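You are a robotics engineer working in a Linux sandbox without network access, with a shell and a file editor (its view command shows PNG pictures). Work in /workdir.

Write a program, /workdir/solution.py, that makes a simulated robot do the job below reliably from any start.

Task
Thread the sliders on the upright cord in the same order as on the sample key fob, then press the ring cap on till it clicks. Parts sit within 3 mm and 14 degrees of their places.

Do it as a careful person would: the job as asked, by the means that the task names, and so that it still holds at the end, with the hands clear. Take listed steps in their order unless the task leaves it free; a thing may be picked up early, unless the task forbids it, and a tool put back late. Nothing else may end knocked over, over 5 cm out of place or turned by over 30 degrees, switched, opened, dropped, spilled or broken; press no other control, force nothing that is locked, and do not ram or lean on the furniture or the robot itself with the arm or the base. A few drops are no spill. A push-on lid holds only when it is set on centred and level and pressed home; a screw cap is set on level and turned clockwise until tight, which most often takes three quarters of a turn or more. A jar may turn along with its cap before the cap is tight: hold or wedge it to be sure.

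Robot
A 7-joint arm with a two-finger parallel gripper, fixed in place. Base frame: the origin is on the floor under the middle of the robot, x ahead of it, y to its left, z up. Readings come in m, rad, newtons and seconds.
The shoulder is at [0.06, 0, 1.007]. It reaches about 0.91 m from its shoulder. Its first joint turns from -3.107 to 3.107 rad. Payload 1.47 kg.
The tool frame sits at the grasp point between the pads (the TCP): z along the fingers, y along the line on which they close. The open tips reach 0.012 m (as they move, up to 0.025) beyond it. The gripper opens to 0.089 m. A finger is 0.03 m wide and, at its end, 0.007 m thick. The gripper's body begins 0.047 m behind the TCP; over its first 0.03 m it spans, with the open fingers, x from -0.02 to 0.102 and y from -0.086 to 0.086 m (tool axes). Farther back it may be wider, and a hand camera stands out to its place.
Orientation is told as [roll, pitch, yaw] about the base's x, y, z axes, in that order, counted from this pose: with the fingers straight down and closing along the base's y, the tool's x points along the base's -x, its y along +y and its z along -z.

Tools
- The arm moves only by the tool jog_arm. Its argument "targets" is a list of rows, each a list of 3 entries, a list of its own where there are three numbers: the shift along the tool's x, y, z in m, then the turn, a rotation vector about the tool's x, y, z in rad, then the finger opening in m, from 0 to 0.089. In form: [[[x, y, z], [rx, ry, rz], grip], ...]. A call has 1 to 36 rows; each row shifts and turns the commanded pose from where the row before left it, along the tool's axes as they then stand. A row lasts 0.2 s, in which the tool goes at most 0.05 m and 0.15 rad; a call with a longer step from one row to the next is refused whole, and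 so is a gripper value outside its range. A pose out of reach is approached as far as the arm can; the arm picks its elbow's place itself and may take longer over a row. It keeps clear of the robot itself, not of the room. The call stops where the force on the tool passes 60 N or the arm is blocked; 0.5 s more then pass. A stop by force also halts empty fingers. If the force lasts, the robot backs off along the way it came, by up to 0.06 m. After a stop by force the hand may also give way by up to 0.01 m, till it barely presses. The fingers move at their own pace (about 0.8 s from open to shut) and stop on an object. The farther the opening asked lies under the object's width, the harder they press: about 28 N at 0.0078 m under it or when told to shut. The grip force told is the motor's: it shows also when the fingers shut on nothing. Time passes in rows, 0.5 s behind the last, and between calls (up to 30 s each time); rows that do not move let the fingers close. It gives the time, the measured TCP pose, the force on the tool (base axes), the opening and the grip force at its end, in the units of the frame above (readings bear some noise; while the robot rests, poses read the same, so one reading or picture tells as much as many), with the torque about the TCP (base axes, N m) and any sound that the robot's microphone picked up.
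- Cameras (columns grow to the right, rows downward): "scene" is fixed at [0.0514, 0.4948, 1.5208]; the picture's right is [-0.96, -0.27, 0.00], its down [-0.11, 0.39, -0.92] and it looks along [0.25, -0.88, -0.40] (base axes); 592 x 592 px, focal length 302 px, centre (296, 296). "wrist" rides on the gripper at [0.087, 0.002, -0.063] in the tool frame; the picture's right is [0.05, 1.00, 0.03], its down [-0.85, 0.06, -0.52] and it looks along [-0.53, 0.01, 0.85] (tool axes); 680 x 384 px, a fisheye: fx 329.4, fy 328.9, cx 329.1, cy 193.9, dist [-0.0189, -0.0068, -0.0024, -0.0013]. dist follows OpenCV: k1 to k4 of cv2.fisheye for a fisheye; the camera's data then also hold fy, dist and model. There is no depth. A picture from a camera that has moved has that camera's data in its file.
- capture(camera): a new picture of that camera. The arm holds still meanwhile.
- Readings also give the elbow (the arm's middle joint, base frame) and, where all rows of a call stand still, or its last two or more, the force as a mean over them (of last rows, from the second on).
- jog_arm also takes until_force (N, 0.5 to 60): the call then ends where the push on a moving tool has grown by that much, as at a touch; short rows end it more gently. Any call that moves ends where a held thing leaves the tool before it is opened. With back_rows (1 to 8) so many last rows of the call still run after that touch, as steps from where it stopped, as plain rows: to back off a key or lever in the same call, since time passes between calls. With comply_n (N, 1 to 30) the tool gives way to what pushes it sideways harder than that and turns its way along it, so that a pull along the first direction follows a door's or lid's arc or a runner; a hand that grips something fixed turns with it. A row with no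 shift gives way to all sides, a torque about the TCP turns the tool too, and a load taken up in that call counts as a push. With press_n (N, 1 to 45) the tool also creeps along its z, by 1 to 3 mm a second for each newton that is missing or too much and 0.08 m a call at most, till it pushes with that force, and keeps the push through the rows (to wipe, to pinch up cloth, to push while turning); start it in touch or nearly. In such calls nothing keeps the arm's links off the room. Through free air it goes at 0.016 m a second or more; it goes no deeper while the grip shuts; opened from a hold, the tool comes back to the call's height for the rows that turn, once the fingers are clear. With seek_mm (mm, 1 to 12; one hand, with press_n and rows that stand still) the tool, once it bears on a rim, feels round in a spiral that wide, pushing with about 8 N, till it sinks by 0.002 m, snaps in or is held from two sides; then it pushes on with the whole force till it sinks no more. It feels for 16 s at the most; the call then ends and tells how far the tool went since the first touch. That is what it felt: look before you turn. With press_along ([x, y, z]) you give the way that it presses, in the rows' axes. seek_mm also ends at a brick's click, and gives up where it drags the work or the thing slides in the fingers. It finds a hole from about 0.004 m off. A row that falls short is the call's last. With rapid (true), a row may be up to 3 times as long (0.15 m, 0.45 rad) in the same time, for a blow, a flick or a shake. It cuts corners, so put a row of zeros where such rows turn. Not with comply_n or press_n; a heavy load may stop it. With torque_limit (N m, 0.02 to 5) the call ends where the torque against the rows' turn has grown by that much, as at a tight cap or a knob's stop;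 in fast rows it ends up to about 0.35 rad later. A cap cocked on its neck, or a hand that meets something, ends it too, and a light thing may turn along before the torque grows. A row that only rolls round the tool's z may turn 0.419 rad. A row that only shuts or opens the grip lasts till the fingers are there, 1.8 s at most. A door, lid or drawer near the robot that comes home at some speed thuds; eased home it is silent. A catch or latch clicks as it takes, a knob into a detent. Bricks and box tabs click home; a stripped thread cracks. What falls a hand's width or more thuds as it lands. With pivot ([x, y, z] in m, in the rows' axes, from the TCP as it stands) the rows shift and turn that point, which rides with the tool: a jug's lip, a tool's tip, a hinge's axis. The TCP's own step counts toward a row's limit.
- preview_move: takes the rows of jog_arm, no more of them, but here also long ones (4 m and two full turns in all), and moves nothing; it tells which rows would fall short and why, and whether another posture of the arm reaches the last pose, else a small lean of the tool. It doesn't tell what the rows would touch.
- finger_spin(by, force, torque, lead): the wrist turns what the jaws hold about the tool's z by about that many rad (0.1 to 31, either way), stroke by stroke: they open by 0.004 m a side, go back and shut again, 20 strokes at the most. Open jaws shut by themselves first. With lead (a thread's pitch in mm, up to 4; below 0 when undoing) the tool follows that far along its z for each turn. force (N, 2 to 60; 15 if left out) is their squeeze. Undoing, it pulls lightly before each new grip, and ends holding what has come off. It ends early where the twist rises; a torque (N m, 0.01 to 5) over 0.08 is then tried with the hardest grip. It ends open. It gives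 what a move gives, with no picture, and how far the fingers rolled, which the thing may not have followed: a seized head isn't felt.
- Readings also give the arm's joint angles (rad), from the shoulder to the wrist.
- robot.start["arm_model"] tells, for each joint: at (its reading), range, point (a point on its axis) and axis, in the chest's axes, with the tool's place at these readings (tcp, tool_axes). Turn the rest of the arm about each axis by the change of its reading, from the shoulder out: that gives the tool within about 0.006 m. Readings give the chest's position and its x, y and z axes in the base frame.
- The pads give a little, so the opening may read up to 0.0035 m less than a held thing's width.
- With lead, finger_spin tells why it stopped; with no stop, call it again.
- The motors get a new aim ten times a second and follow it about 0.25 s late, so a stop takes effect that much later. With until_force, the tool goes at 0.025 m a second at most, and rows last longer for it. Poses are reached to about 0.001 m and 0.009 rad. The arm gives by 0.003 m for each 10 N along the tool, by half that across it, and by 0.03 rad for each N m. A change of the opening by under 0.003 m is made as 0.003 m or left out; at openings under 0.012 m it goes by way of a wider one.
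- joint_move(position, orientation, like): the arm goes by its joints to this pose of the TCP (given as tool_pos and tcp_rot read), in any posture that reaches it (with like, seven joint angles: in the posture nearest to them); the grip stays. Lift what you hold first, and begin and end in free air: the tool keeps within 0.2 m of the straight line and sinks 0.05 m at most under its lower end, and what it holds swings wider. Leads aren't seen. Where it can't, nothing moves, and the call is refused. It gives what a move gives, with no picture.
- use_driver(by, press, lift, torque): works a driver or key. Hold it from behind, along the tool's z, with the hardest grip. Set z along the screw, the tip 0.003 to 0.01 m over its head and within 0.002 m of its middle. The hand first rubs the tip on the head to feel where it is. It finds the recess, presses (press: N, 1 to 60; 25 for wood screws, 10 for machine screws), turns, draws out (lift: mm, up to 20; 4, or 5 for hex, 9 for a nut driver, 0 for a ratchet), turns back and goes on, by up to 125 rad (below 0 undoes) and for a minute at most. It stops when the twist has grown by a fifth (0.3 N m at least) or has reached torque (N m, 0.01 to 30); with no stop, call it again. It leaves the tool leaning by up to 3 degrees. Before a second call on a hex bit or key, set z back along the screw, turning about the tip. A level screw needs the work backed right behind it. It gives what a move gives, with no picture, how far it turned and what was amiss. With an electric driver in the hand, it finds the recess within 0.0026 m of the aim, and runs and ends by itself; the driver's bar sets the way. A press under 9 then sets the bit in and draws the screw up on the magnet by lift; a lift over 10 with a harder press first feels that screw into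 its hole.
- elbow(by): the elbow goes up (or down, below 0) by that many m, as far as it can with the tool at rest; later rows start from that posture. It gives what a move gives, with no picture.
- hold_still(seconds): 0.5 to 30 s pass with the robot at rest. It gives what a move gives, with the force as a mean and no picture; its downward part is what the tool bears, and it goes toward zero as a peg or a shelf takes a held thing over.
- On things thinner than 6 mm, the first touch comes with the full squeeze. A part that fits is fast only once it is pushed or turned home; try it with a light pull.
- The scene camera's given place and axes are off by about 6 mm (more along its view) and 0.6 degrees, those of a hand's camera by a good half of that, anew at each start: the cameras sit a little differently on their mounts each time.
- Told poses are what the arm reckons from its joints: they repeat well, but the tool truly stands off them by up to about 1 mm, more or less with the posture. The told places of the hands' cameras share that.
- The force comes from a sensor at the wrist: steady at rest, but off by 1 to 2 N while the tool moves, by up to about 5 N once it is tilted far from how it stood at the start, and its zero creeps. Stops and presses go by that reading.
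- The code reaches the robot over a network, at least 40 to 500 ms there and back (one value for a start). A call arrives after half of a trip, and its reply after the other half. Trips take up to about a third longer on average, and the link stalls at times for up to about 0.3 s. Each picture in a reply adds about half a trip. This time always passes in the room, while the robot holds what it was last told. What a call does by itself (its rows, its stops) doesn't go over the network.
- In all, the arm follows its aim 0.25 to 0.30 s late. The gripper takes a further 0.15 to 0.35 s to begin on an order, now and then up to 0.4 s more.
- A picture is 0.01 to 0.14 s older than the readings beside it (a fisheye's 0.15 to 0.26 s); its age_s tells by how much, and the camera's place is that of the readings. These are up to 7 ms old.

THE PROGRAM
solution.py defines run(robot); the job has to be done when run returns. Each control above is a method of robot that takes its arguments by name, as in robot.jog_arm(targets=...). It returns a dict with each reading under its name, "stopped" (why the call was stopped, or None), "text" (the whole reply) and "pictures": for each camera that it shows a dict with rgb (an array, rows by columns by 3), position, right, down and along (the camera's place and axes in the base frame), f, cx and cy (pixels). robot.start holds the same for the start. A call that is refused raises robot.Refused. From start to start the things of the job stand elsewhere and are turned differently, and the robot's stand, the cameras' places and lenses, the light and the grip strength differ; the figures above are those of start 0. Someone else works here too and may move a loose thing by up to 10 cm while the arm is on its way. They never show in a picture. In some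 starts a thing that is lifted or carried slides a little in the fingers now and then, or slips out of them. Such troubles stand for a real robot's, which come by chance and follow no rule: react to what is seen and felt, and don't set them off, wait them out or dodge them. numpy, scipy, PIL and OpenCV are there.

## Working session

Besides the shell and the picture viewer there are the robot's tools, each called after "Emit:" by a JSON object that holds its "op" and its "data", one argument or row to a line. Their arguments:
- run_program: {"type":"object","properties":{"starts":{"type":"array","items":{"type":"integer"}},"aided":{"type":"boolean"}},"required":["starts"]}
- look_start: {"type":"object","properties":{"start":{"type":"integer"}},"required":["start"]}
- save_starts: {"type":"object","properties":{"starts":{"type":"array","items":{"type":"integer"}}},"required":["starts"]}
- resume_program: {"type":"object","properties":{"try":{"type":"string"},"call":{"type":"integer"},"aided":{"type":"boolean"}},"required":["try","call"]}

Start 0 reads:
t: 0.0
tool_pos: [0.3844, -0.3658, 1.1584]
tcp_rot: [0.0, 0.0, 0.0]
force: [0.0, 0.0, 0.0]
ft_torque: [0.0, 0.0, 0.0]
gripper_width: 0.0887
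finger_force: 0.1
joint angles: [-1.658, 0.145, 0.915, 1.375, -0.115, 1.677, 2.379]
elbow: [0.0952, -0.0771, 1.2918]
chest position: [0.0001, -0.0002, 1.0071]
chest axes: [[1.0, 0.0003, 0.0], [-0.0003, 1.0, 0.0], [0.0, 0.0, 1.0]]
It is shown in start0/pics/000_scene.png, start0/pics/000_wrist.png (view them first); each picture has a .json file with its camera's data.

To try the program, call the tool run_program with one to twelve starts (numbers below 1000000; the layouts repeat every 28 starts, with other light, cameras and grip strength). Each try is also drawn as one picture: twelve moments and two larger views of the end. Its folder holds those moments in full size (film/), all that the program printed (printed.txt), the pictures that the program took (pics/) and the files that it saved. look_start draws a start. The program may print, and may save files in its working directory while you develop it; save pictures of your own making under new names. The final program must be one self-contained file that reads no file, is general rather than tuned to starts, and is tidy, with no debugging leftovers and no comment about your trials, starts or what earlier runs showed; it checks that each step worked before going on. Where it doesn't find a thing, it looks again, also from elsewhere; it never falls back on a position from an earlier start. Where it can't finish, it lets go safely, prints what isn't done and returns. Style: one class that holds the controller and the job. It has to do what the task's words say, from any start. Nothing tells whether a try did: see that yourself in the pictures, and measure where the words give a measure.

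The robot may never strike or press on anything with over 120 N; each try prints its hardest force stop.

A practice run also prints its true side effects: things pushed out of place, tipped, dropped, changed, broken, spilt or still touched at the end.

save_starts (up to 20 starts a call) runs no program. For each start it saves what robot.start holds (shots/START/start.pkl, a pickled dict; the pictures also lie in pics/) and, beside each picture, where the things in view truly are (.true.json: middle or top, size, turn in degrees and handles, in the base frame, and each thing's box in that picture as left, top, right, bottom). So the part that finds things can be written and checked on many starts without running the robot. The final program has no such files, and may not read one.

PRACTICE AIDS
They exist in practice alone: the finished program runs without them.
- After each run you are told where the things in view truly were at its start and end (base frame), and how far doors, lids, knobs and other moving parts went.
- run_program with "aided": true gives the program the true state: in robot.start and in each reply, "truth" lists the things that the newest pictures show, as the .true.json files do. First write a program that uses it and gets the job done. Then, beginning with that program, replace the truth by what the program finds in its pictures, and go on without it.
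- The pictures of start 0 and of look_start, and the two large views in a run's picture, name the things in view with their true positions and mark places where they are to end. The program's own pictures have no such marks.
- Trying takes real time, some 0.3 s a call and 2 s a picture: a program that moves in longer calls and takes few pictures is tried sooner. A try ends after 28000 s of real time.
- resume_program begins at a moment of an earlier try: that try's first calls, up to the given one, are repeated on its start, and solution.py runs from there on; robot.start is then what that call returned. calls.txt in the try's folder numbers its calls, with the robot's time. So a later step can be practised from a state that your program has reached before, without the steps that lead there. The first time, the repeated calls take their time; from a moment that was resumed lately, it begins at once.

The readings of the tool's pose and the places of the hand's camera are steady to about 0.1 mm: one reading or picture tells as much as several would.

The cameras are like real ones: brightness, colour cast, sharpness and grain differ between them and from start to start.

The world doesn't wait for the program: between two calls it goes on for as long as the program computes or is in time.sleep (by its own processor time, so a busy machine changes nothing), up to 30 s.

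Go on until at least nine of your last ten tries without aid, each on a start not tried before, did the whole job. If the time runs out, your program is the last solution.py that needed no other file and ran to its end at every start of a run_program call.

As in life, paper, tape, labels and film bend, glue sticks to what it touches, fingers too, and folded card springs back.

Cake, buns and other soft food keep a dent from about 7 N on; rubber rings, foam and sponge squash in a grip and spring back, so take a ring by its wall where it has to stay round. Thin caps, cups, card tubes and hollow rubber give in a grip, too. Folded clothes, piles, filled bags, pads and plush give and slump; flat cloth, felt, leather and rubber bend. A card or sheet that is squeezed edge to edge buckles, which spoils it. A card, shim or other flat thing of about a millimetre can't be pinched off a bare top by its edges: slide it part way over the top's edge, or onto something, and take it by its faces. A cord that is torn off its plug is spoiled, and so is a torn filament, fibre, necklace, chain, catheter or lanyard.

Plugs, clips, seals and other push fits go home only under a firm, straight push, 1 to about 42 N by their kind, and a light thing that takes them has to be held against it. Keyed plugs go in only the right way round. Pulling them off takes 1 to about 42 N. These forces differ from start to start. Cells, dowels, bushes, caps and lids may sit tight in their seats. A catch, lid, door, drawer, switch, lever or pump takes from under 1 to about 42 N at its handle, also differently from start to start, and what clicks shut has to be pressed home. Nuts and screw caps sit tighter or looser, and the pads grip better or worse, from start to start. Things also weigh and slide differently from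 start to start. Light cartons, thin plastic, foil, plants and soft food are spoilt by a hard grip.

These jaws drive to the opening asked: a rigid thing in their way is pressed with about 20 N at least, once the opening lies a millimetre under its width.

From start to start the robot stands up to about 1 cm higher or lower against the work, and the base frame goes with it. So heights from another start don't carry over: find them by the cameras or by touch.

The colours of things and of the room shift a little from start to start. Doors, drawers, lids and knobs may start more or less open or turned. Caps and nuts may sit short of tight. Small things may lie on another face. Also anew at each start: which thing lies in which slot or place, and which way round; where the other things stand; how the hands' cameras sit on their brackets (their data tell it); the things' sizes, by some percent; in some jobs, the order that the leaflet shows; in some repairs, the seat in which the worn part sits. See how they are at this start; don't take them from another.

```bash
cd /workdir; ls -laR . | head -50; cat start0/pics/*.json; nproc; free -g; python3 -c "import cv2, scipy, numpy; print(cv2.__version__, scipy.__version__, numpy.__version__)"
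```

```text
.:
total 16
drwxr-xr-x  4 agent agent 4096 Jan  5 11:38 .
drwxr-xr-x 22 root  root  4096 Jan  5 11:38 ..
drwxr-xr-x  2 agent agent 4096 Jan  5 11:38 pics
drwxr-xr-x  3 agent agent 4096 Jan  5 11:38 start0

./pics:
total 8
drwxr-xr-x 2 agent agent 4096 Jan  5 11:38 .
drwxr-xr-x 4 agent agent 4096 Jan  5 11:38 ..

./start0:
total 12
drwxr-xr-x 3 agent agent 4096 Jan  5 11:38 .
drwxr-xr-x 4 agent agent 4096 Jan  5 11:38 ..
drwxr-xr-x 2 agent agent 4096 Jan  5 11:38 pics

./start0/pics:
total 844
drwxr-xr-x 2 agent agent   4096 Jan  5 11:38 .
drwxr-xr-x 3 agent agent   4096 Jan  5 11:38 ..
-rw-r--r-- 1 agent agent    197 Jan  1  1970 000_scene.json
-rw-r--r-- 1 agent agent 468439 Jan  1  1970 000_scene.png
-rw-r--r-- 1 agent agent    278 Jan  1  1970 000_wrist.json
-rw-r--r-- 1 agent agent 375344 Jan  1  1970 000_wrist.png
{"position": [0.0514, 0.4948, 1.5208], "right": [-0.9629, -0.27, 0.0], "down": [-0.1086, 0.3875, -0.9155], "along": [0.2472, -0.8815, -0.4024], "f": 302.1, "cx": 296.0, "cy": 296.0, "age_s": 0.035}{"position": [0.2976, -0.364, 1.2211], "right": [-0.0532, 0.9983, -0.0263], "down": [0.8496, 0.0591, 0.5241], "along": [0.5248, 0.0055, -0.8512], "f": 329.4, "cx": 329.1, "cy": 193.9, "fy": 328.9, "dist": [-0.0189, -0.0068, -0.0024, -0.0013], "model": "fisheye", "age_s": 0.243}2
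               total        used        free      shared  buff/cache   available
Mem:               3           0           3           0           0           3
Swap:              0           0           0
4.12.0 1.16.1 2.3.5
```

View /workdir/start0/pics/000_scene.png

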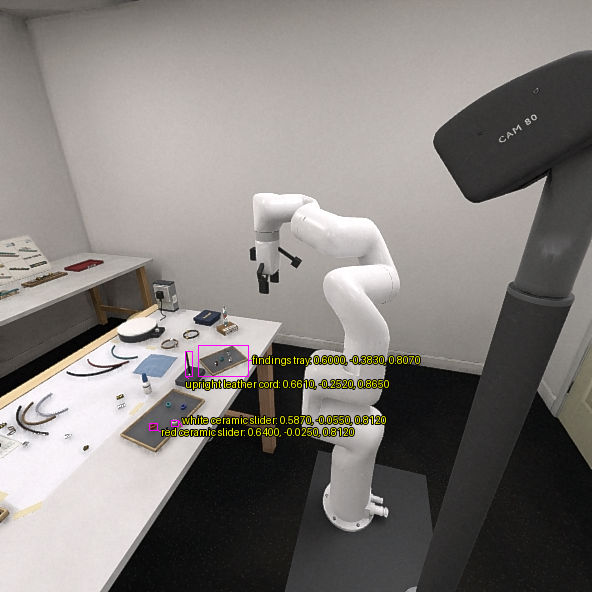

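View /workdir/start0/pics/000_wrist.png

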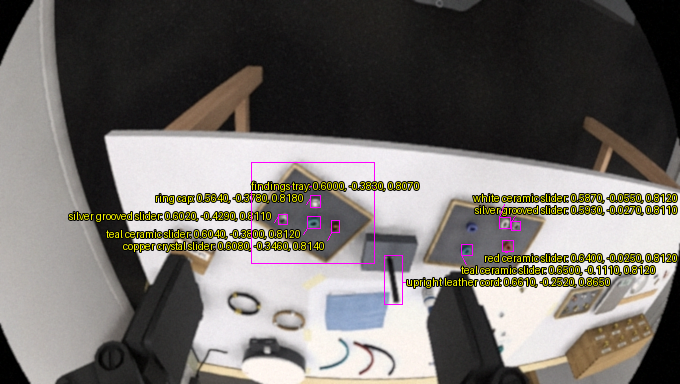

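Emit:
{"op": "save_starts", "data": {
  "starts": [0,1,2,3,4,5,6,7,8,9,10,11,12,13]
}}

```text
shots/0: start.pkl, pics/000_scene.true.json, pics/000_wrist.true.json
shots/1: start.pkl, pics/000_scene.true.json, pics/000_wrist.true.json
shots/2: start.pkl, pics/000_scene.true.json, pics/000_wrist.true.json
shots/3: start.pkl, pics/000_scene.true.json, pics/000_wrist.true.json
shots/4: start.pkl, pics/000_scene.true.json, pics/000_wrist.true.json
shots/5: start.pkl, pics/000_scene.true.json, pics/000_wrist.true.json
shots/6: start.pkl, pics/000_scene.true.json, pics/000_wrist.true.json
shots/7: start.pkl, pics/000_scene.true.json, pics/000_wrist.true.json
shots/8: start.pkl, pics/000_scene.true.json, pics/000_wrist.true.json
shots/9: start.pkl, pics/000_scene.true.json, pics/000_wrist.true.json
shots/10: start.pkl, pics/000_scene.true.json, pics/000_wrist.true.json
shots/11: start.pkl, pics/000_scene.true.json, pics/000_wrist.true.json
shots/12: start.pkl, pics/000_scene.true.json, pics/000_wrist.true.json
shots/13: start.pkl, pics/000_scene.true.json, pics/000_wrist.true.json
```

Emit:
{"op": "look_start", "data": {
  "start": 1
}}

```text
t: 0.0
tool_pos: [0.3886, 0.0482, 1.1358]
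tcp_rot: [0.0, 0.0, 0.0]
force: [0.0, 0.0, 0.0]
ft_torque: [0.0, 0.0, 0.0]
gripper_width: 0.0888
finger_force: 0.1
joint angles: [1.216, -0.681, -0.67, 1.972, -0.407, 1.723, -2.541]
elbow: [0.0381, -0.1539, 1.261]
chest position: [0.0001, -0.0001, 1.0069]
chest axes: [[1.0, -0.0003, 0.0], [0.0003, 1.0, 0.0], [0.0, 0.0, 1.0]]
pictures: runs/002_start1/pics/000_scene.png, runs/002_start1/pics/000_wrist.png
```

```bash
cd /workdir; ls shots/0 shots/0/pics; cat shots/0/pics/000_wrist.true.json; echo; cat shots/0/pics/000_scene.true.json; python3 -c "
import pickle
d=pickle.load(open('shots/0/start.pkl','rb'))
for k,v in d.items():
    if k!='pictures': print(k,':',v)
for c,p in d['pictures'].items(): print(c,{k:(v if k!='rgb' else v.shape) for k,v in p.items()})
"
```

```text
shots/0:
pics
start.pkl

shots/0/pics:
000_scene.json
000_scene.png
000_scene.true.json
000_wrist.json
000_wrist.png
000_wrist.true.json
{"time_s": 0.0, "things": [{"name": "silver grooved slider", "centre": [0.593, -0.027, 0.811], "size": [0.014, 0.01, 0.01], "yaw": -21.0, "tilt": 0, "foot_top_z": [0.807, 0.816], "box": [511, 221, 520, 230]}, {"name": "teal ceramic slider", "centre": [0.604, -0.38, 0.812], "size": [0.018, 0.014, 0.012], "yaw": 110.0, "tilt": 0, "foot_top_z": [0.806, 0.818], "box": [307, 216, 320, 228]}, {"name": "white ceramic slider", "centre": [0.587, -0.055, 0.812], "size": [0.018, 0.014, 0.012], "yaw": -174.0, "tilt": 0, "foot_top_z": [0.807, 0.818], "box": [499, 217, 510, 228]}, {"name": "copper crystal slider", "centre": [0.608, -0.346, 0.814], "size": [0.014, 0.01, 0.015], "yaw": 125.0, "tilt": 0, "foot_top_z": [0.806, 0.822], "box": [331, 220, 339, 232]}, {"name": "red ceramic slider", "centre": [0.64, -0.025, 0.812], "size": [0.018, 0.014, 0.012], "yaw": -124.0, "tilt": 0, "foot_top_z":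 [0.807, 0.818], "box": [502, 240, 513, 251]}, {"name": "teal ceramic slider", "centre": [0.65, -0.111, 0.812], "size": [0.018, 0.014, 0.012], "yaw": 146.0, "tilt": 0, "foot_top_z": [0.807, 0.818], "box": [461, 244, 472, 255]}, {"name": "silver grooved slider", "centre": [0.602, -0.429, 0.811], "size": [0.014, 0.01, 0.01], "yaw": -52.0, "tilt": 0, "foot_top_z": [0.806, 0.816], "box": [278, 214, 287, 224]}, {"name": "ring cap", "centre": [0.564, -0.378, 0.818], "size": [0.014, 0.01, 0.024], "yaw": -89.0, "tilt": 0, "foot_top_z": [0.806, 0.83], "box": [310, 195, 320, 207]}, {"name": "findings tray", "centre": [0.6, -0.383, 0.807], "size": [0.155, 0.126, 0.011], "yaw": -124.0, "tilt": 0, "foot_top_z": [0.802, 0.813], "box": [251, 162, 374, 263]}, {"name": "upright leather cord", "centre": [0.661, -0.252, 0.865], "size": [0.014, 0.01, 0.111], "yaw": -91.0, "tilt": 0, "foot_top_z": [0.809, 0.921], "box": [384, 255, 402, 304]}]}
{"time_s": 0.0, "things": [{"name": "silver grooved slider", "centre": [0.593, -0.027, 0.811], "size": [0.014, 0.01, 0.01], "yaw": -21.0, "tilt": 0, "foot_top_z": [0.807, 0.816]}, {"name": "teal ceramic slider", "centre": [0.604, -0.38, 0.812], "size": [0.018, 0.014, 0.012], "yaw": 110.0, "tilt": 0, "foot_top_z": [0.806, 0.818]}, {"name": "white ceramic slider", "centre": [0.587, -0.055, 0.812], "size": [0.018, 0.014, 0.012], "yaw": -174.0, "tilt": 0, "foot_top_z": [0.807, 0.818], "box": [171, 420, 178, 426]}, {"name": "copper crystal slider", "centre": [0.608, -0.346, 0.814], "size": [0.014, 0.01, 0.015], "yaw": 125.0, "tilt": 0, "foot_top_z": [0.806, 0.822]}, {"name": "red ceramic slider", "centre": [0.64, -0.025, 0.812], "size": [0.018, 0.014, 0.012], "yaw": -124.0, "tilt": 0, "foot_top_z": [0.807, 0.818], "box": [149, 423, 157, 430]}, {"name": "teal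 ceramic slider", "centre": [0.65, -0.111, 0.812], "size": [0.018, 0.014, 0.012], "yaw": 146.0, "tilt": 0, "foot_top_z": [0.807, 0.818]}, {"name": "silver grooved slider", "centre": [0.602, -0.429, 0.811], "size": [0.014, 0.01, 0.01], "yaw": -52.0, "tilt": 0, "foot_top_z": [0.806, 0.816]}, {"name": "ring cap", "centre": [0.564, -0.378, 0.818], "size": [0.014, 0.01, 0.024], "yaw": -89.0, "tilt": 0, "foot_top_z": [0.806, 0.83]}, {"name": "findings tray", "centre": [0.6, -0.383, 0.807], "size": [0.155, 0.126, 0.011], "yaw": -124.0, "tilt": 0, "foot_top_z": [0.802, 0.813], "box": [198, 345, 248, 376]}, {"name": "upright leather cord", "centre": [0.661, -0.252, 0.865], "size": [0.014, 0.01, 0.111], "yaw": -91.0, "tilt": 0, "foot_top_z": [0.809, 0.921], "box": [185, 351, 192, 376]}]}stopped : None
text : t: 0.0
tool_pos: [0.3844, -0.3658, 1.1584]
tcp_rot: [0.0, 0.0, 0.0]
force: [0.0, 0.0, 0.0]
ft_torque: [0.0, 0.0, 0.0]
gripper_width: 0.0887
finger_force: 0.1
joint angles: [-1.658, 0.145, 0.915, 1.375, -0.115, 1.677, 2.379]
elbow: [0.0952, -0.0771, 1.2918]
chest position: [0.0001, -0.0002, 1.0071]
chest axes: [[1.0, 0.0003, 0.0], [-0.0003, 1.0, 0.0], [0.0, 0.0, 1.0]]
t : 0.0
tool_pos : [0.3844, -0.3658, 1.1584]
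tcp_rot : [0.0, 0.0, 0.0]
force : [0.0, 0.0, 0.0]
ft_torque : [0.0, 0.0, 0.0]
gripper_width : 0.0887
finger_force : 0.1
joint angles : [-1.658, 0.145, 0.915, 1.375, -0.115, 1.677, 2.379]
elbow : [0.0952, -0.0771, 1.2918]
chest position : [0.0001, -0.0002, 1.0071]
chest axes : [[1.0, 0.0003, 0.0], [-0.0003, 1.0, 0.0], [0.0, 0.0, 1.0]]
arm_model : {'at': [-1.65824, 0.14521, 0.91385, 1.37445, -0.11572, 1.67709, 2.37941], 'range': [[-3.05433, 3.05433], [-2.02458, 2.05949], [-3.05433, 3.05433], [-0.05236, 3.15905], [-3.05433, 3.05433], [-1.65806, 3.10669], [-3.05433, 3.05433]], 'point': [[0.06, 0.0, 0.0], [0.06, 0.0, 0.0], [0.0563, -0.0422, 0.2899], [0.0949, -0.0775, 0.2853], [0.3293, -0.3133, 0.3983], [0.3293, -0.3133, 0.3983], [0.3843, -0.3658, 0.3013]], 'axis': [[0.0, 0.0, 1.0], [0.9962, -0.0874, 0.0], [-0.0126, -0.1441, 0.9895], [0.6768, 0.7272, 0.1145], [0.7195, -0.6863, 0.1063], [0.6903, 0.7235, -0.0003], [-0.0001, -0.0004, -1.0]], 'slides': [False, False, False, False, False, False, False], 'tcp': [0.3842, -0.3659, 0.1515], 'tool_axes': [[-1.0, -0.0004, 0.0001], [-0.0004, 1.0, -0.0004], [-0.0001, -0.0004, -1.0]]}
scene {'position': array([0.0514, 0.4948, 1.5208]), 'right': array([-0.9629, -0.27  ,  0.    ]), 'down': array([-0.1086,  0.3875, -0.9155]), 'along': array([ 0.2472, -0.8815, -0.4024]), 'f': 302.1, 'cx': 296.0, 'cy': 296.0, 'age_s': 0.035, 'rgb': (592, 592, 3)}
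wrist {'position': array([ 0.2976, -0.364 ,  1.2211]), 'right': array([-0.0532,  0.9983, -0.0263]), 'down': array([0.8496, 0.0591, 0.5241]), 'along': array([ 0.5248,  0.0055, -0.8512]), 'f': 329.4, 'cx': 329.1, 'cy': 193.9, 'fy': 328.9, 'dist': array([-0.0189, -0.0068, -0.0024, -0.0013]), 'model': 'fisheye', 'age_s': 0.243, 'rgb': (384, 680, 3)}
```

View /workdir/runs/002_start1/pics/000_scene.png

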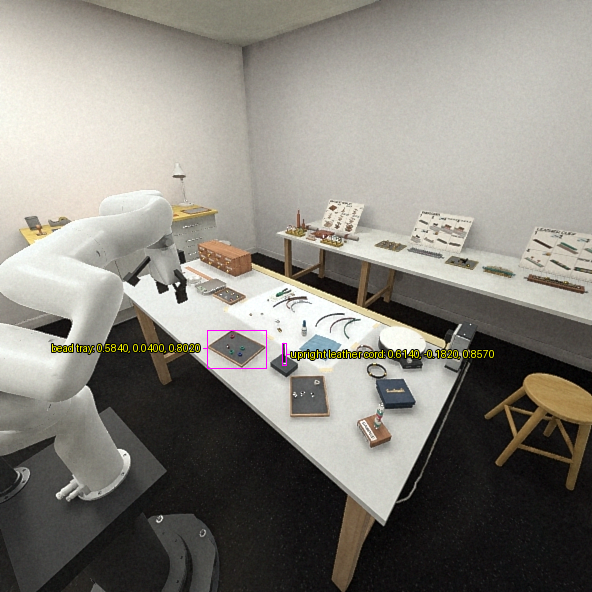

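View /workdir/runs/002_start1/pics/000_wrist.png

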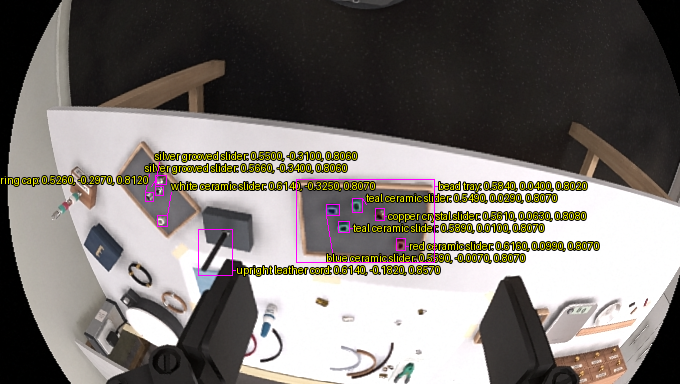

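Emit:
{"op": "save_starts", "data": {
  "starts": [14,15,16,17,18,19,20,21,22,23,24,25,26,27]
}}

```text
shots/14: start.pkl, pics/000_scene.true.json, pics/000_wrist.true.json
shots/15: start.pkl, pics/000_scene.true.json, pics/000_wrist.true.json
shots/16: start.pkl, pics/000_scene.true.json, pics/000_wrist.true.json
shots/17: start.pkl, pics/000_scene.true.json, pics/000_wrist.true.json
shots/18: start.pkl, pics/000_scene.true.json, pics/000_wrist.true.json
shots/19: start.pkl, pics/000_scene.true.json, pics/000_wrist.true.json
shots/20: start.pkl, pics/000_scene.true.json, pics/000_wrist.true.json
shots/21: start.pkl, pics/000_scene.true.json, pics/000_wrist.true.json
shots/22: start.pkl, pics/000_scene.true.json, pics/000_wrist.true.json
shots/23: start.pkl, pics/000_scene.true.json, pics/000_wrist.true.json
shots/24: start.pkl, pics/000_scene.true.json, pics/000_wrist.true.json
shots/25: start.pkl, pics/000_scene.true.json, pics/000_wrist.true.json
shots/26: start.pkl, pics/000_scene.true.json, pics/000_wrist.true.json
shots/27: start.pkl, pics/000_scene.true.json, pics/000_wrist.true.json
```

```bash
cd /workdir; cat > /tmp/sheet.py <<'E'
import pickle, json, numpy as np, cv2
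for s in range(28):
    d=pickle.load(open(f'shots/{s}/start.pkl','rb'))
    print('=====',s,d['tool_pos'],d['tcp_rot'],d['joint angles'],'scene',d['pictures']['scene']['position'],d['pictures']['scene']['rgb'].shape, d['pictures']['scene']['f'],'wrist',d['pictures']['wrist']['f'],d['pictures']['wrist']['rgb'].shape)
    T={}
    for c in('scene','wrist'):
        for t in json.load(open(f'shots/{s}/pics/000_{c}.true.json'))['things']:
            T[(t['name'],tuple(t['centre']))]=t
    for k in sorted(T):
        t=T[k]; print('  ',t['name'],t['centre'],t['size'],t['yaw'],t['tilt'],t['foot_top_z'], {a:b for a,b in t.items() if a not in('name','centre','size','yaw','tilt','foot_top_z','box')} or '')
E
python3 /tmp/sheet.py > /tmp/all.txt; head -120 /tmp/all.txt; grep -v ===== /tmp/all.txt | awk -F'[' '{print $1}' | sort | uniq -c
```

```text
===== 0 [0.3844, -0.3658, 1.1584] [0.0, 0.0, 0.0] [-1.658, 0.145, 0.915, 1.375, -0.115, 1.677, 2.379] scene [0.0514 0.4948 1.5208] (592, 592, 3) 302.1 wrist 329.4 (384, 680, 3)
   copper crystal slider [0.608, -0.346, 0.814] [0.014, 0.01, 0.015] 125.0 0 [0.806, 0.822] 
   findings tray [0.6, -0.383, 0.807] [0.155, 0.126, 0.011] -124.0 0 [0.802, 0.813] 
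   red ceramic slider [0.64, -0.025, 0.812] [0.018, 0.014, 0.012] -124.0 0 [0.807, 0.818] 
   ring cap [0.564, -0.378, 0.818] [0.014, 0.01, 0.024] -89.0 0 [0.806, 0.83] 
   silver grooved slider [0.593, -0.027, 0.811] [0.014, 0.01, 0.01] -21.0 0 [0.807, 0.816] 
   silver grooved slider [0.602, -0.429, 0.811] [0.014, 0.01, 0.01] -52.0 0 [0.806, 0.816] 
   teal ceramic slider [0.604, -0.38, 0.812] [0.018, 0.014, 0.012] 110.0 0 [0.806, 0.818] 
   teal ceramic slider [0.65, -0.111, 0.812] [0.018, 0.014, 0.012] 146.0 0 [0.807, 0.818] 
   upright leather cord [0.661, -0.252, 0.865] [0.014, 0.01, 0.111] -91.0 0 [0.809, 0.921] 
   white ceramic slider [0.587, -0.055, 0.812] [0.018, 0.014, 0.012] -174.0 0 [0.807, 0.818] 
===== 1 [0.3886, 0.0482, 1.1358] [0.0, 0.0, 0.0] [1.216, -0.681, -0.67, 1.972, -0.407, 1.723, -2.541] scene [ 0.0542 -0.647   1.5143] (592, 592, 3) 266.6 wrist 325.3 (384, 680, 3)
   bead tray [0.584, 0.04, 0.802] [0.195, 0.138, 0.011] -89.0 0 [0.796, 0.807] 
   blue ceramic slider [0.559, -0.007, 0.807] [0.017, 0.014, 0.011] -89.0 0 [0.801, 0.812] 
   copper crystal slider [0.561, 0.063, 0.808] [0.013, 0.01, 0.015] -119.0 0 [0.801, 0.816] 
   red ceramic slider [0.616, 0.099, 0.807] [0.017, 0.014, 0.011] 178.0 0 [0.801, 0.812] 
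   ring cap [0.526, -0.297, 0.812] [0.013, 0.01, 0.023] 77.0 0 [0.801, 0.824] 
   silver grooved slider [0.55, -0.31, 0.806] [0.013, 0.01, 0.009] -34.0 0 [0.801, 0.81] 
   silver grooved slider [0.566, -0.34, 0.806] [0.013, 0.01, 0.009] -141.0 0 [0.801, 0.81] 
   teal ceramic slider [0.549, 0.029, 0.807] [0.017, 0.014, 0.011] -169.0 0 [0.801, 0.812] 
   teal ceramic slider [0.589, 0.01, 0.807] [0.017, 0.014, 0.011] -71.0 0 [0.801, 0.812] 
   upright leather cord [0.614, -0.182, 0.857] [0.013, 0.01, 0.107] -96.0 0 [0.804, 0.911] 
   white ceramic slider [0.614, -0.325, 0.807] [0.017, 0.014, 0.011] 114.0 0 [0.801, 0.812] 
===== 2 [0.3957, -0.1976, 1.1924] [0.0, 0.002, 0.0] [-0.737, -0.216, 0.168, 1.611, 0.037, 1.744, 2.574] scene [0.052  0.4949 1.3678] (592, 592, 3) 242.7 wrist 358.2 (384, 680, 3)
   copper crystal slider [0.592, -0.371, 0.82] [0.014, 0.01, 0.016] 165.0 0 [0.812, 0.828] 
   red ceramic slider [0.623, -0.068, 0.819] [0.019, 0.015, 0.012] 141.0 0 [0.813, 0.825] 
   ring cap [0.618, -0.416, 0.825] [0.014, 0.01, 0.025] -120.0 0 [0.812, 0.837] 
   silver grooved slider [0.571, -0.455, 0.817] [0.014, 0.01, 0.01] 5.0 0 [0.812, 0.822] 
   teal ceramic slider [0.652, -0.395, 0.818] [0.019, 0.015, 0.012] -172.0 0 [0.812, 0.824] 
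   teal ceramic slider [0.709, -0.08, 0.819] [0.019, 0.015, 0.012] 24.0 0 [0.813, 0.825] 
   upright leather cord [0.684, -0.273, 0.874] [0.014, 0.01, 0.115] -88.0 0 [0.816, 0.931] 
   white ceramic slider [0.65, -0.019, 0.819] [0.019, 0.015, 0.012] 116.0 0 [0.813, 0.825] 
===== 3 [0.3525, -0.2999, 1.155] [0.002, 0.002, 0.003] [-0.234, -0.182, -0.49, 1.669, -0.086, 1.634, 2.417] scene [0.0532 0.6468 1.5259] (592, 592, 3) 223.3 wrist 339.8 (384, 680, 3)
   copper crystal slider [0.639, -0.458, 0.821] [0.013, 0.01, 0.015] -79.0 0 [0.814, 0.829] 
   findings tray [0.612, -0.415, 0.815] [0.166, 0.133, 0.011] -103.0 0 [0.809, 0.82] 
   ring cap [0.621, 0.001, 0.825] [0.013, 0.01, 0.023] 135.0 0 [0.813, 0.837] 
   silver grooved slider [0.565, -0.431, 0.818] [0.013, 0.01, 0.009] -77.0 0 [0.814, 0.823] 
   silver grooved slider [0.587, -0.395, 0.818] [0.013, 0.01, 0.009] 64.0 0 [0.814, 0.823] 
   teal ceramic slider [0.608, -0.05, 0.819] [0.018, 0.014, 0.011] 84.0 0 [0.813, 0.825] 
   teal ceramic slider [0.671, -0.133, 0.819] [0.018, 0.014, 0.011] -128.0 0 [0.813, 0.825] 
   upright leather cord [0.672, -0.271, 0.871] [0.013, 0.01, 0.109] -94.0 0 [0.817, 0.925] 
   white ceramic slider [0.641, -0.377, 0.819] [0.018, 0.014, 0.011] -58.0 0 [0.814, 0.825] 
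===== 4 [0.3717, -0.1216, 1.1175] [0.0, 0.0, -0.002] [-1.553, -0.757, 0.731, 2.021, 0.482, 1.716, 2.243] scene [ 0.0538 -0.4997  1.5255] (592, 592, 3) 237.2 wrist 307.1 (384, 680, 3)
   bead tray [0.57, -0.097, 0.814] [0.206, 0.14, 0.01] -76.0 0 [0.808, 0.819] 
   blue ceramic slider [0.556, -0.152, 0.819] [0.019, 0.015, 0.012] -76.0 0 [0.813, 0.825] 
   copper crystal slider [0.608, -0.472, 0.821] [0.015, 0.011, 0.017] 113.0 0 [0.813, 0.829] 
   red ceramic slider [0.601, -0.422, 0.819] [0.019, 0.015, 0.012] -100.0 0 [0.813, 0.825] 
   ring cap [0.535, -0.036, 0.825] [0.015, 0.011, 0.025] -163.0 0 [0.813, 0.838] 
   silver grooved slider [0.526, -0.439, 0.818] [0.015, 0.011, 0.01] -17.0 0 [0.813, 0.823] 
   silver grooved slider [0.571, -0.478, 0.818] [0.015, 0.011, 0.01] -108.0 0 [0.813, 0.823] 
   teal ceramic slider [0.525, -0.123, 0.819] [0.019, 0.015, 0.012] -99.0 0 [0.813, 0.825] 
   teal ceramic slider [0.6, -0.12, 0.819] [0.019, 0.015, 0.012] 39.0 0 [0.813, 0.825] 
   upright leather cord [0.627, -0.291, 0.876] [0.015, 0.011, 0.119] -93.0 0 [0.817, 0.936] 
   white ceramic slider [0.575, -0.019, 0.819] [0.019, 0.015, 0.012] -26.0 0 [0.813, 0.825] 
===== 5 [0.3575, -0.2934, 1.0868] [0.004, -0.002, -0.004] [-0.489, -0.211, -0.257, 1.913, -0.051, 1.435, 2.412] scene [0.0544 0.6464 1.3524] (592, 592, 3) 236.3 wrist 307.9 (384, 680, 3)
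   copper crystal slider [0.618, -0.222, 0.805] [0.015, 0.011, 0.016] -15.0 0 [0.796, 0.813] 
   findings tray [0.636, -0.233, 0.797] [0.159, 0.133, 0.01] -98.0 0 [0.792, 0.802] 
   red ceramic slider [0.677, -0.191, 0.803] [0.019, 0.015, 0.012] -53.0 0 [0.796, 0.809] 
   ring cap [0.608, -0.268, 0.809] [0.015, 0.011, 0.025] 49.0 0 [0.796, 0.822] 
   sample key fob [0.679, -0.428, 0.862] [0.082, 0.072, 0.139] -69.0 0 [0.792, 0.931] 
   silver grooved slider [0.564, 0.208, 0.802] [0.015, 0.011, 0.01] 43.0 0 [0.797, 0.807] 
   silver grooved slider [0.642, -0.268, 0.801] [0.015, 0.011, 0.01] -23.0 0 [0.796, 0.807] 
   teal ceramic slider [0.57, 0.146, 0.803] [0.019, 0.015, 0.012] 46.0 0 [0.797, 0.809] 
   teal ceramic slider [0.647, 0.1, 0.803] [0.019, 0.015, 0.012] -70.0 0 [0.797, 0.809] 
   upright leather cord [0.657, -0.09, 0.86] [0.015, 0.011, 0.119] -85.0 0 [0.8, 0.919] 
   white ceramic slider [0.619, 0.19, 0.803] [0.019, 0.015, 0.012] -57.0 0 [0.797, 0.809] 
===== 6 [0.3943, 0.0807, 1.1604] [0.0, 0.0, 0.0] [1.196, -0.553, -0.632, 1.861, -0.319, 1.735, -2.557] scene [ 0.0549 -0.4946  1.3589] (592, 592, 3) 224.6 wrist 317.4 (384, 680, 3)
   blue ceramic slider [0.419, 0.359, 0.809] [0.018, 0.015, 0.012] -27.0 0 [0.803, 0.815] 
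   copper crystal slider [0.681, 0.195, 0.811] [0.014, 0.01, 0.016] 45.0 0 [0.803, 0.819] 
   red ceramic slider [0.353, 0.455, 0.809] [0.018, 0.015, 0.012] 43.0 0 [0.803, 0.815] 
   ring cap [0.735, 0.193, 0.815] [0.014, 0.01, 0.024] -70.0 0 [0.803, 0.827] 
   silver grooved slider [0.332, 0.393, 0.808] [0.014, 0.01, 0.01] 93.0 0 [0.803, 0.813] 
   silver grooved slider [0.693, 0.162, 0.808] [0.014, 0.01, 0.01] -100.0 0 [0.803, 0.813] 
   teal ceramic slider [0.367, 0.371, 0.809] [0.018, 0.015, 0.012] 118.0 0 [0.803, 0.815] 
   teal ceramic slider [0.446, 0.386, 0.809] [0.018, 0.015, 0.012] 151.0 0 [0.803, 0.815] 
   upright leather cord [0.572, 0.321, 0.863] [0.014, 0.01, 0.113] -43.0 0 [0.807, 0.92] 
   white ceramic slider [0.706, 0.208, 0.809] [0.018, 0.015, 0.012] -39.0 0 [0.803, 0.815] 
===== 7 [0.3893, 0.0449, 1.1221] [-0.002, -0.002, 0.0] [1.237, -0.716, -0.691, 2.018, -0.438, 1.7, -2.524] scene [ 0.0542 -0.6472  1.5168] (592, 592, 3) 249.1 wrist 326.9 (384, 680, 3)
   bead tray [0.658, 0.117, 0.804] [0.222, 0.135, 0.01] -72.0 0 [0.798, 0.809] 
   blue ceramic slider [0.649, 0.059, 0.809] [0.019, 0.015, 0.012] -72.0 0 [0.803, 0.815] 
   copper crystal slider [0.689, -0.284, 0.811] [0.014, 0.01, 0.016] -74.0 0 [0.803, 0.819] 
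   red ceramic slider [0.687, 0.054, 0.809] [0.019, 0.015, 0.012] -161.0 0 [0.803, 0.815] 
   ring cap [0.606, -0.275, 0.815] [0.014, 0.01, 0.024] -54.0 0 [0.803, 0.827] 
   silver grooved slider [0.621, 0.143, 0.808] [0.014, 0.01, 0.01] 137.0 0 [0.803, 0.813] 
   silver grooved slider [0.628, -0.256, 0.808] [0.014, 0.01, 0.01] -117.0 0 [0.803, 0.813] 
   teal ceramic slider [0.61, 0.108, 0.809] [0.019, 0.015, 0.012] -55.0 0 [0.803, 0.815] 
   teal ceramic slider [0.661, -0.224, 0.809] [0.019, 0.015, 0.012] 34.0 0 [0.803, 0.815] 
   upright leather cord [0.728, -0.075, 0.863] [0.014, 0.01, 0.114] -85.0 0 [0.806, 0.92] 
   white ceramic slider [0.668, 0.198, 0.809] [0.019, 0.015, 0.012] -64.0 0 [0.803, 0.815] 
===== 8 [0.4446, -0.0691, 1.1082] [-0.002, -0.002, 0.0] [-0.702, -0.321, 0.428, 1.93, 0.131, 1.506, 2.838] scene [0.2237 0.6475 1.3484] (592, 592, 3) 222.9 wrist 318.6 (384, 680, 3)
   bead tray [0.696, 0.127, 0.797] [0.194, 0.141, 0.012] -77.0 0 [0.791, 0.803] 
   blue ceramic slider [0.68, 0.075, 0.801] [0.017, 0.014, 0.011] -77.0 0 [0.796, 0.807] 
   copper crystal slider [0.653, 0.177, 0.803] [0.013, 0.01, 0.015] 87.0 0 [0.796, 0.811] 
   findings tray [0.708, -0.197, 0.797] [0.155, 0.13, 0.011] -101.0 0 [0.791, 0.802] 
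   red ceramic slider [0.714, 0.101, 0.801] [0.017, 0.014, 0.011] -140.0 0 [0.796, 0.807] 
   ring cap [0.738, -0.223, 0.807] [0.013, 0.01, 0.023] 13.0 0 [0.796, 0.819] 
   silver grooved slider [0.678, -0.185, 0.8] [0.013, 0.01, 0.009] 95.0 0 [0.796, 0.805] 
   silver grooved slider [0.699, -0.162, 0.8] [0.013, 0.01, 0.009] -62.0 0 [0.796, 0.805] 
   teal ceramic slider [0.671, 0.141, 0.801] [0.017, 0.014, 0.011] 122.0 0 [0.796, 0.807] 
   teal ceramic slider [0.741, -0.165, 0.801] [0.017, 0.014, 0.011] 124.0 0 [0.796, 0.807] 
   upright leather cord [0.758, -0.057, 0.852] [0.013, 0.01, 0.107] -85.0 0 [0.799, 0.906] 
   white ceramic slider [0.697, 0.193, 0.801] [0.017, 0.014, 0.011] -21.0 0 [0.796, 0.807] 
===== 9 [0.4061, 0.0269, 1.1263] [0.002, 0.0, -0.002] [-1.365, -0.873, 0.815, 1.939, 0.616, 1.834, 2.559] scene [ 0.2229 -0.6461  1.362 ] (592, 592, 3) 306.8 wrist 307.0 (384, 680, 3)
   bead tray [0.574, -0.065, 0.808] [0.212, 0.141, 0.011] -66.0 0 [0.803, 0.814] 
   blue ceramic slider [0.57, -0.122, 0.814] [0.02, 0.016, 0.013] -66.0 0 [0.808, 0.82] 
   copper crystal slider [0.658, -0.462, 0.816] [0.015, 0.011, 0.017] -99.0 0 [0.807, 0.824] 
   red ceramic slider [0.537, -0.102, 0.814] [0.02, 0.016, 0.013] 105.0 0 [0.808, 0.82] 
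   ring cap [0.599, -0.486, 0.82] [0.015, 0.011, 0.026] -25.0 0 [0.807, 0.833] 
   silver grooved slider [0.522, -0.039, 0.813] [0.015, 0.011, 0.011] 16.0 0 [0.808, 0.818] 
   silver grooved slider [0.571, -0.447, 0.813] [0.015, 0.011, 0.011] -177.0 0 [0.807, 0.818] 
   teal ceramic slider [0.588, 0.014, 0.814] [0.02, 0.016, 0.013] -32.0 0 [0.808, 0.82] 
   teal ceramic slider [0.626, -0.4, 0.814] [0.02, 0.016, 0.013] -137.0 0 [0.807, 0.82] 
   white ceramic slider [0.592, -0.09, 0.814] [0.02, 0.016, 0.013] 140.0 0 [0.808, 0.82] 
===== 10 [0.4542, 0.0885, 1.1508] [0.0, 0.0, -0.002] [1.752, -0.646, -1.002, 1.7, -0.546, 1.791, -2.416] scene [0.2237 0.6472 1.5183] (592, 592, 3) 264.7 wrist 318.0 (384, 680, 3)
   bead tray [0.613, 0.153, 0.806] [0.202, 0.135, 0.011] -73.0 0 [0.8, 0.811] 
   blue ceramic slider [0.602, 0.099, 0.811] [0.019, 0.015, 0.012] -73.0 0 [0.805, 0.817] 
   copper crystal slider [0.673, -0.259, 0.813] [0.014, 0.01, 0.016] 84.0 0 [0.805, 0.821] 
   red ceramic slider [0.571, 0.142, 0.811] [0.019, 0.015, 0.012] 93.0 0 [0.805, 0.817] 
   ring cap [0.713, -0.264, 0.817] [0.014, 0.01, 0.024] 53.0 0 [0.805, 0.829] 
   silver grooved slider [0.561, 0.185, 0.81] [0.014, 0.01, 0.01] -104.0 0 [0.805, 0.815] 
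     15    bead tray 
     17    blue ceramic slider 
     28    copper crystal slider 
     11    findings tray 
      1    glue bottle 
      2    glue cap 
     27    red ceramic slider 
     28    ring cap 
      4    sample key fob 
     48    silver grooved slider 
     55    teal ceramic slider 
     19    upright leather cord 
     28    white ceramic slider 
```

```bash
cd /workdir; mkdir -p dev; cat > /tmp/sheet2.py <<'E'
import pickle, json, numpy as np, cv2
for k in range(2):
    ims=[]
    for s in range(k*14,k*14+14):
        d=pickle.load(open(f'shots/{s}/start.pkl','rb'))
        im=d['pictures']['wrist']['rgb'][:,:,::-1].copy()
        cv2.putText(im,str(s),(10,30),0,1,(0,255,255),2)
        ims.append(im)
    ims.append(ims[0]*0)
    cv2.imwrite(f'dev/w{k}.png',np.vstack([np.hstack(ims[i*3:i*3+3]) for i in range(5)]))
E
python3 /tmp/sheet2.py
```

```text
(no output)
```

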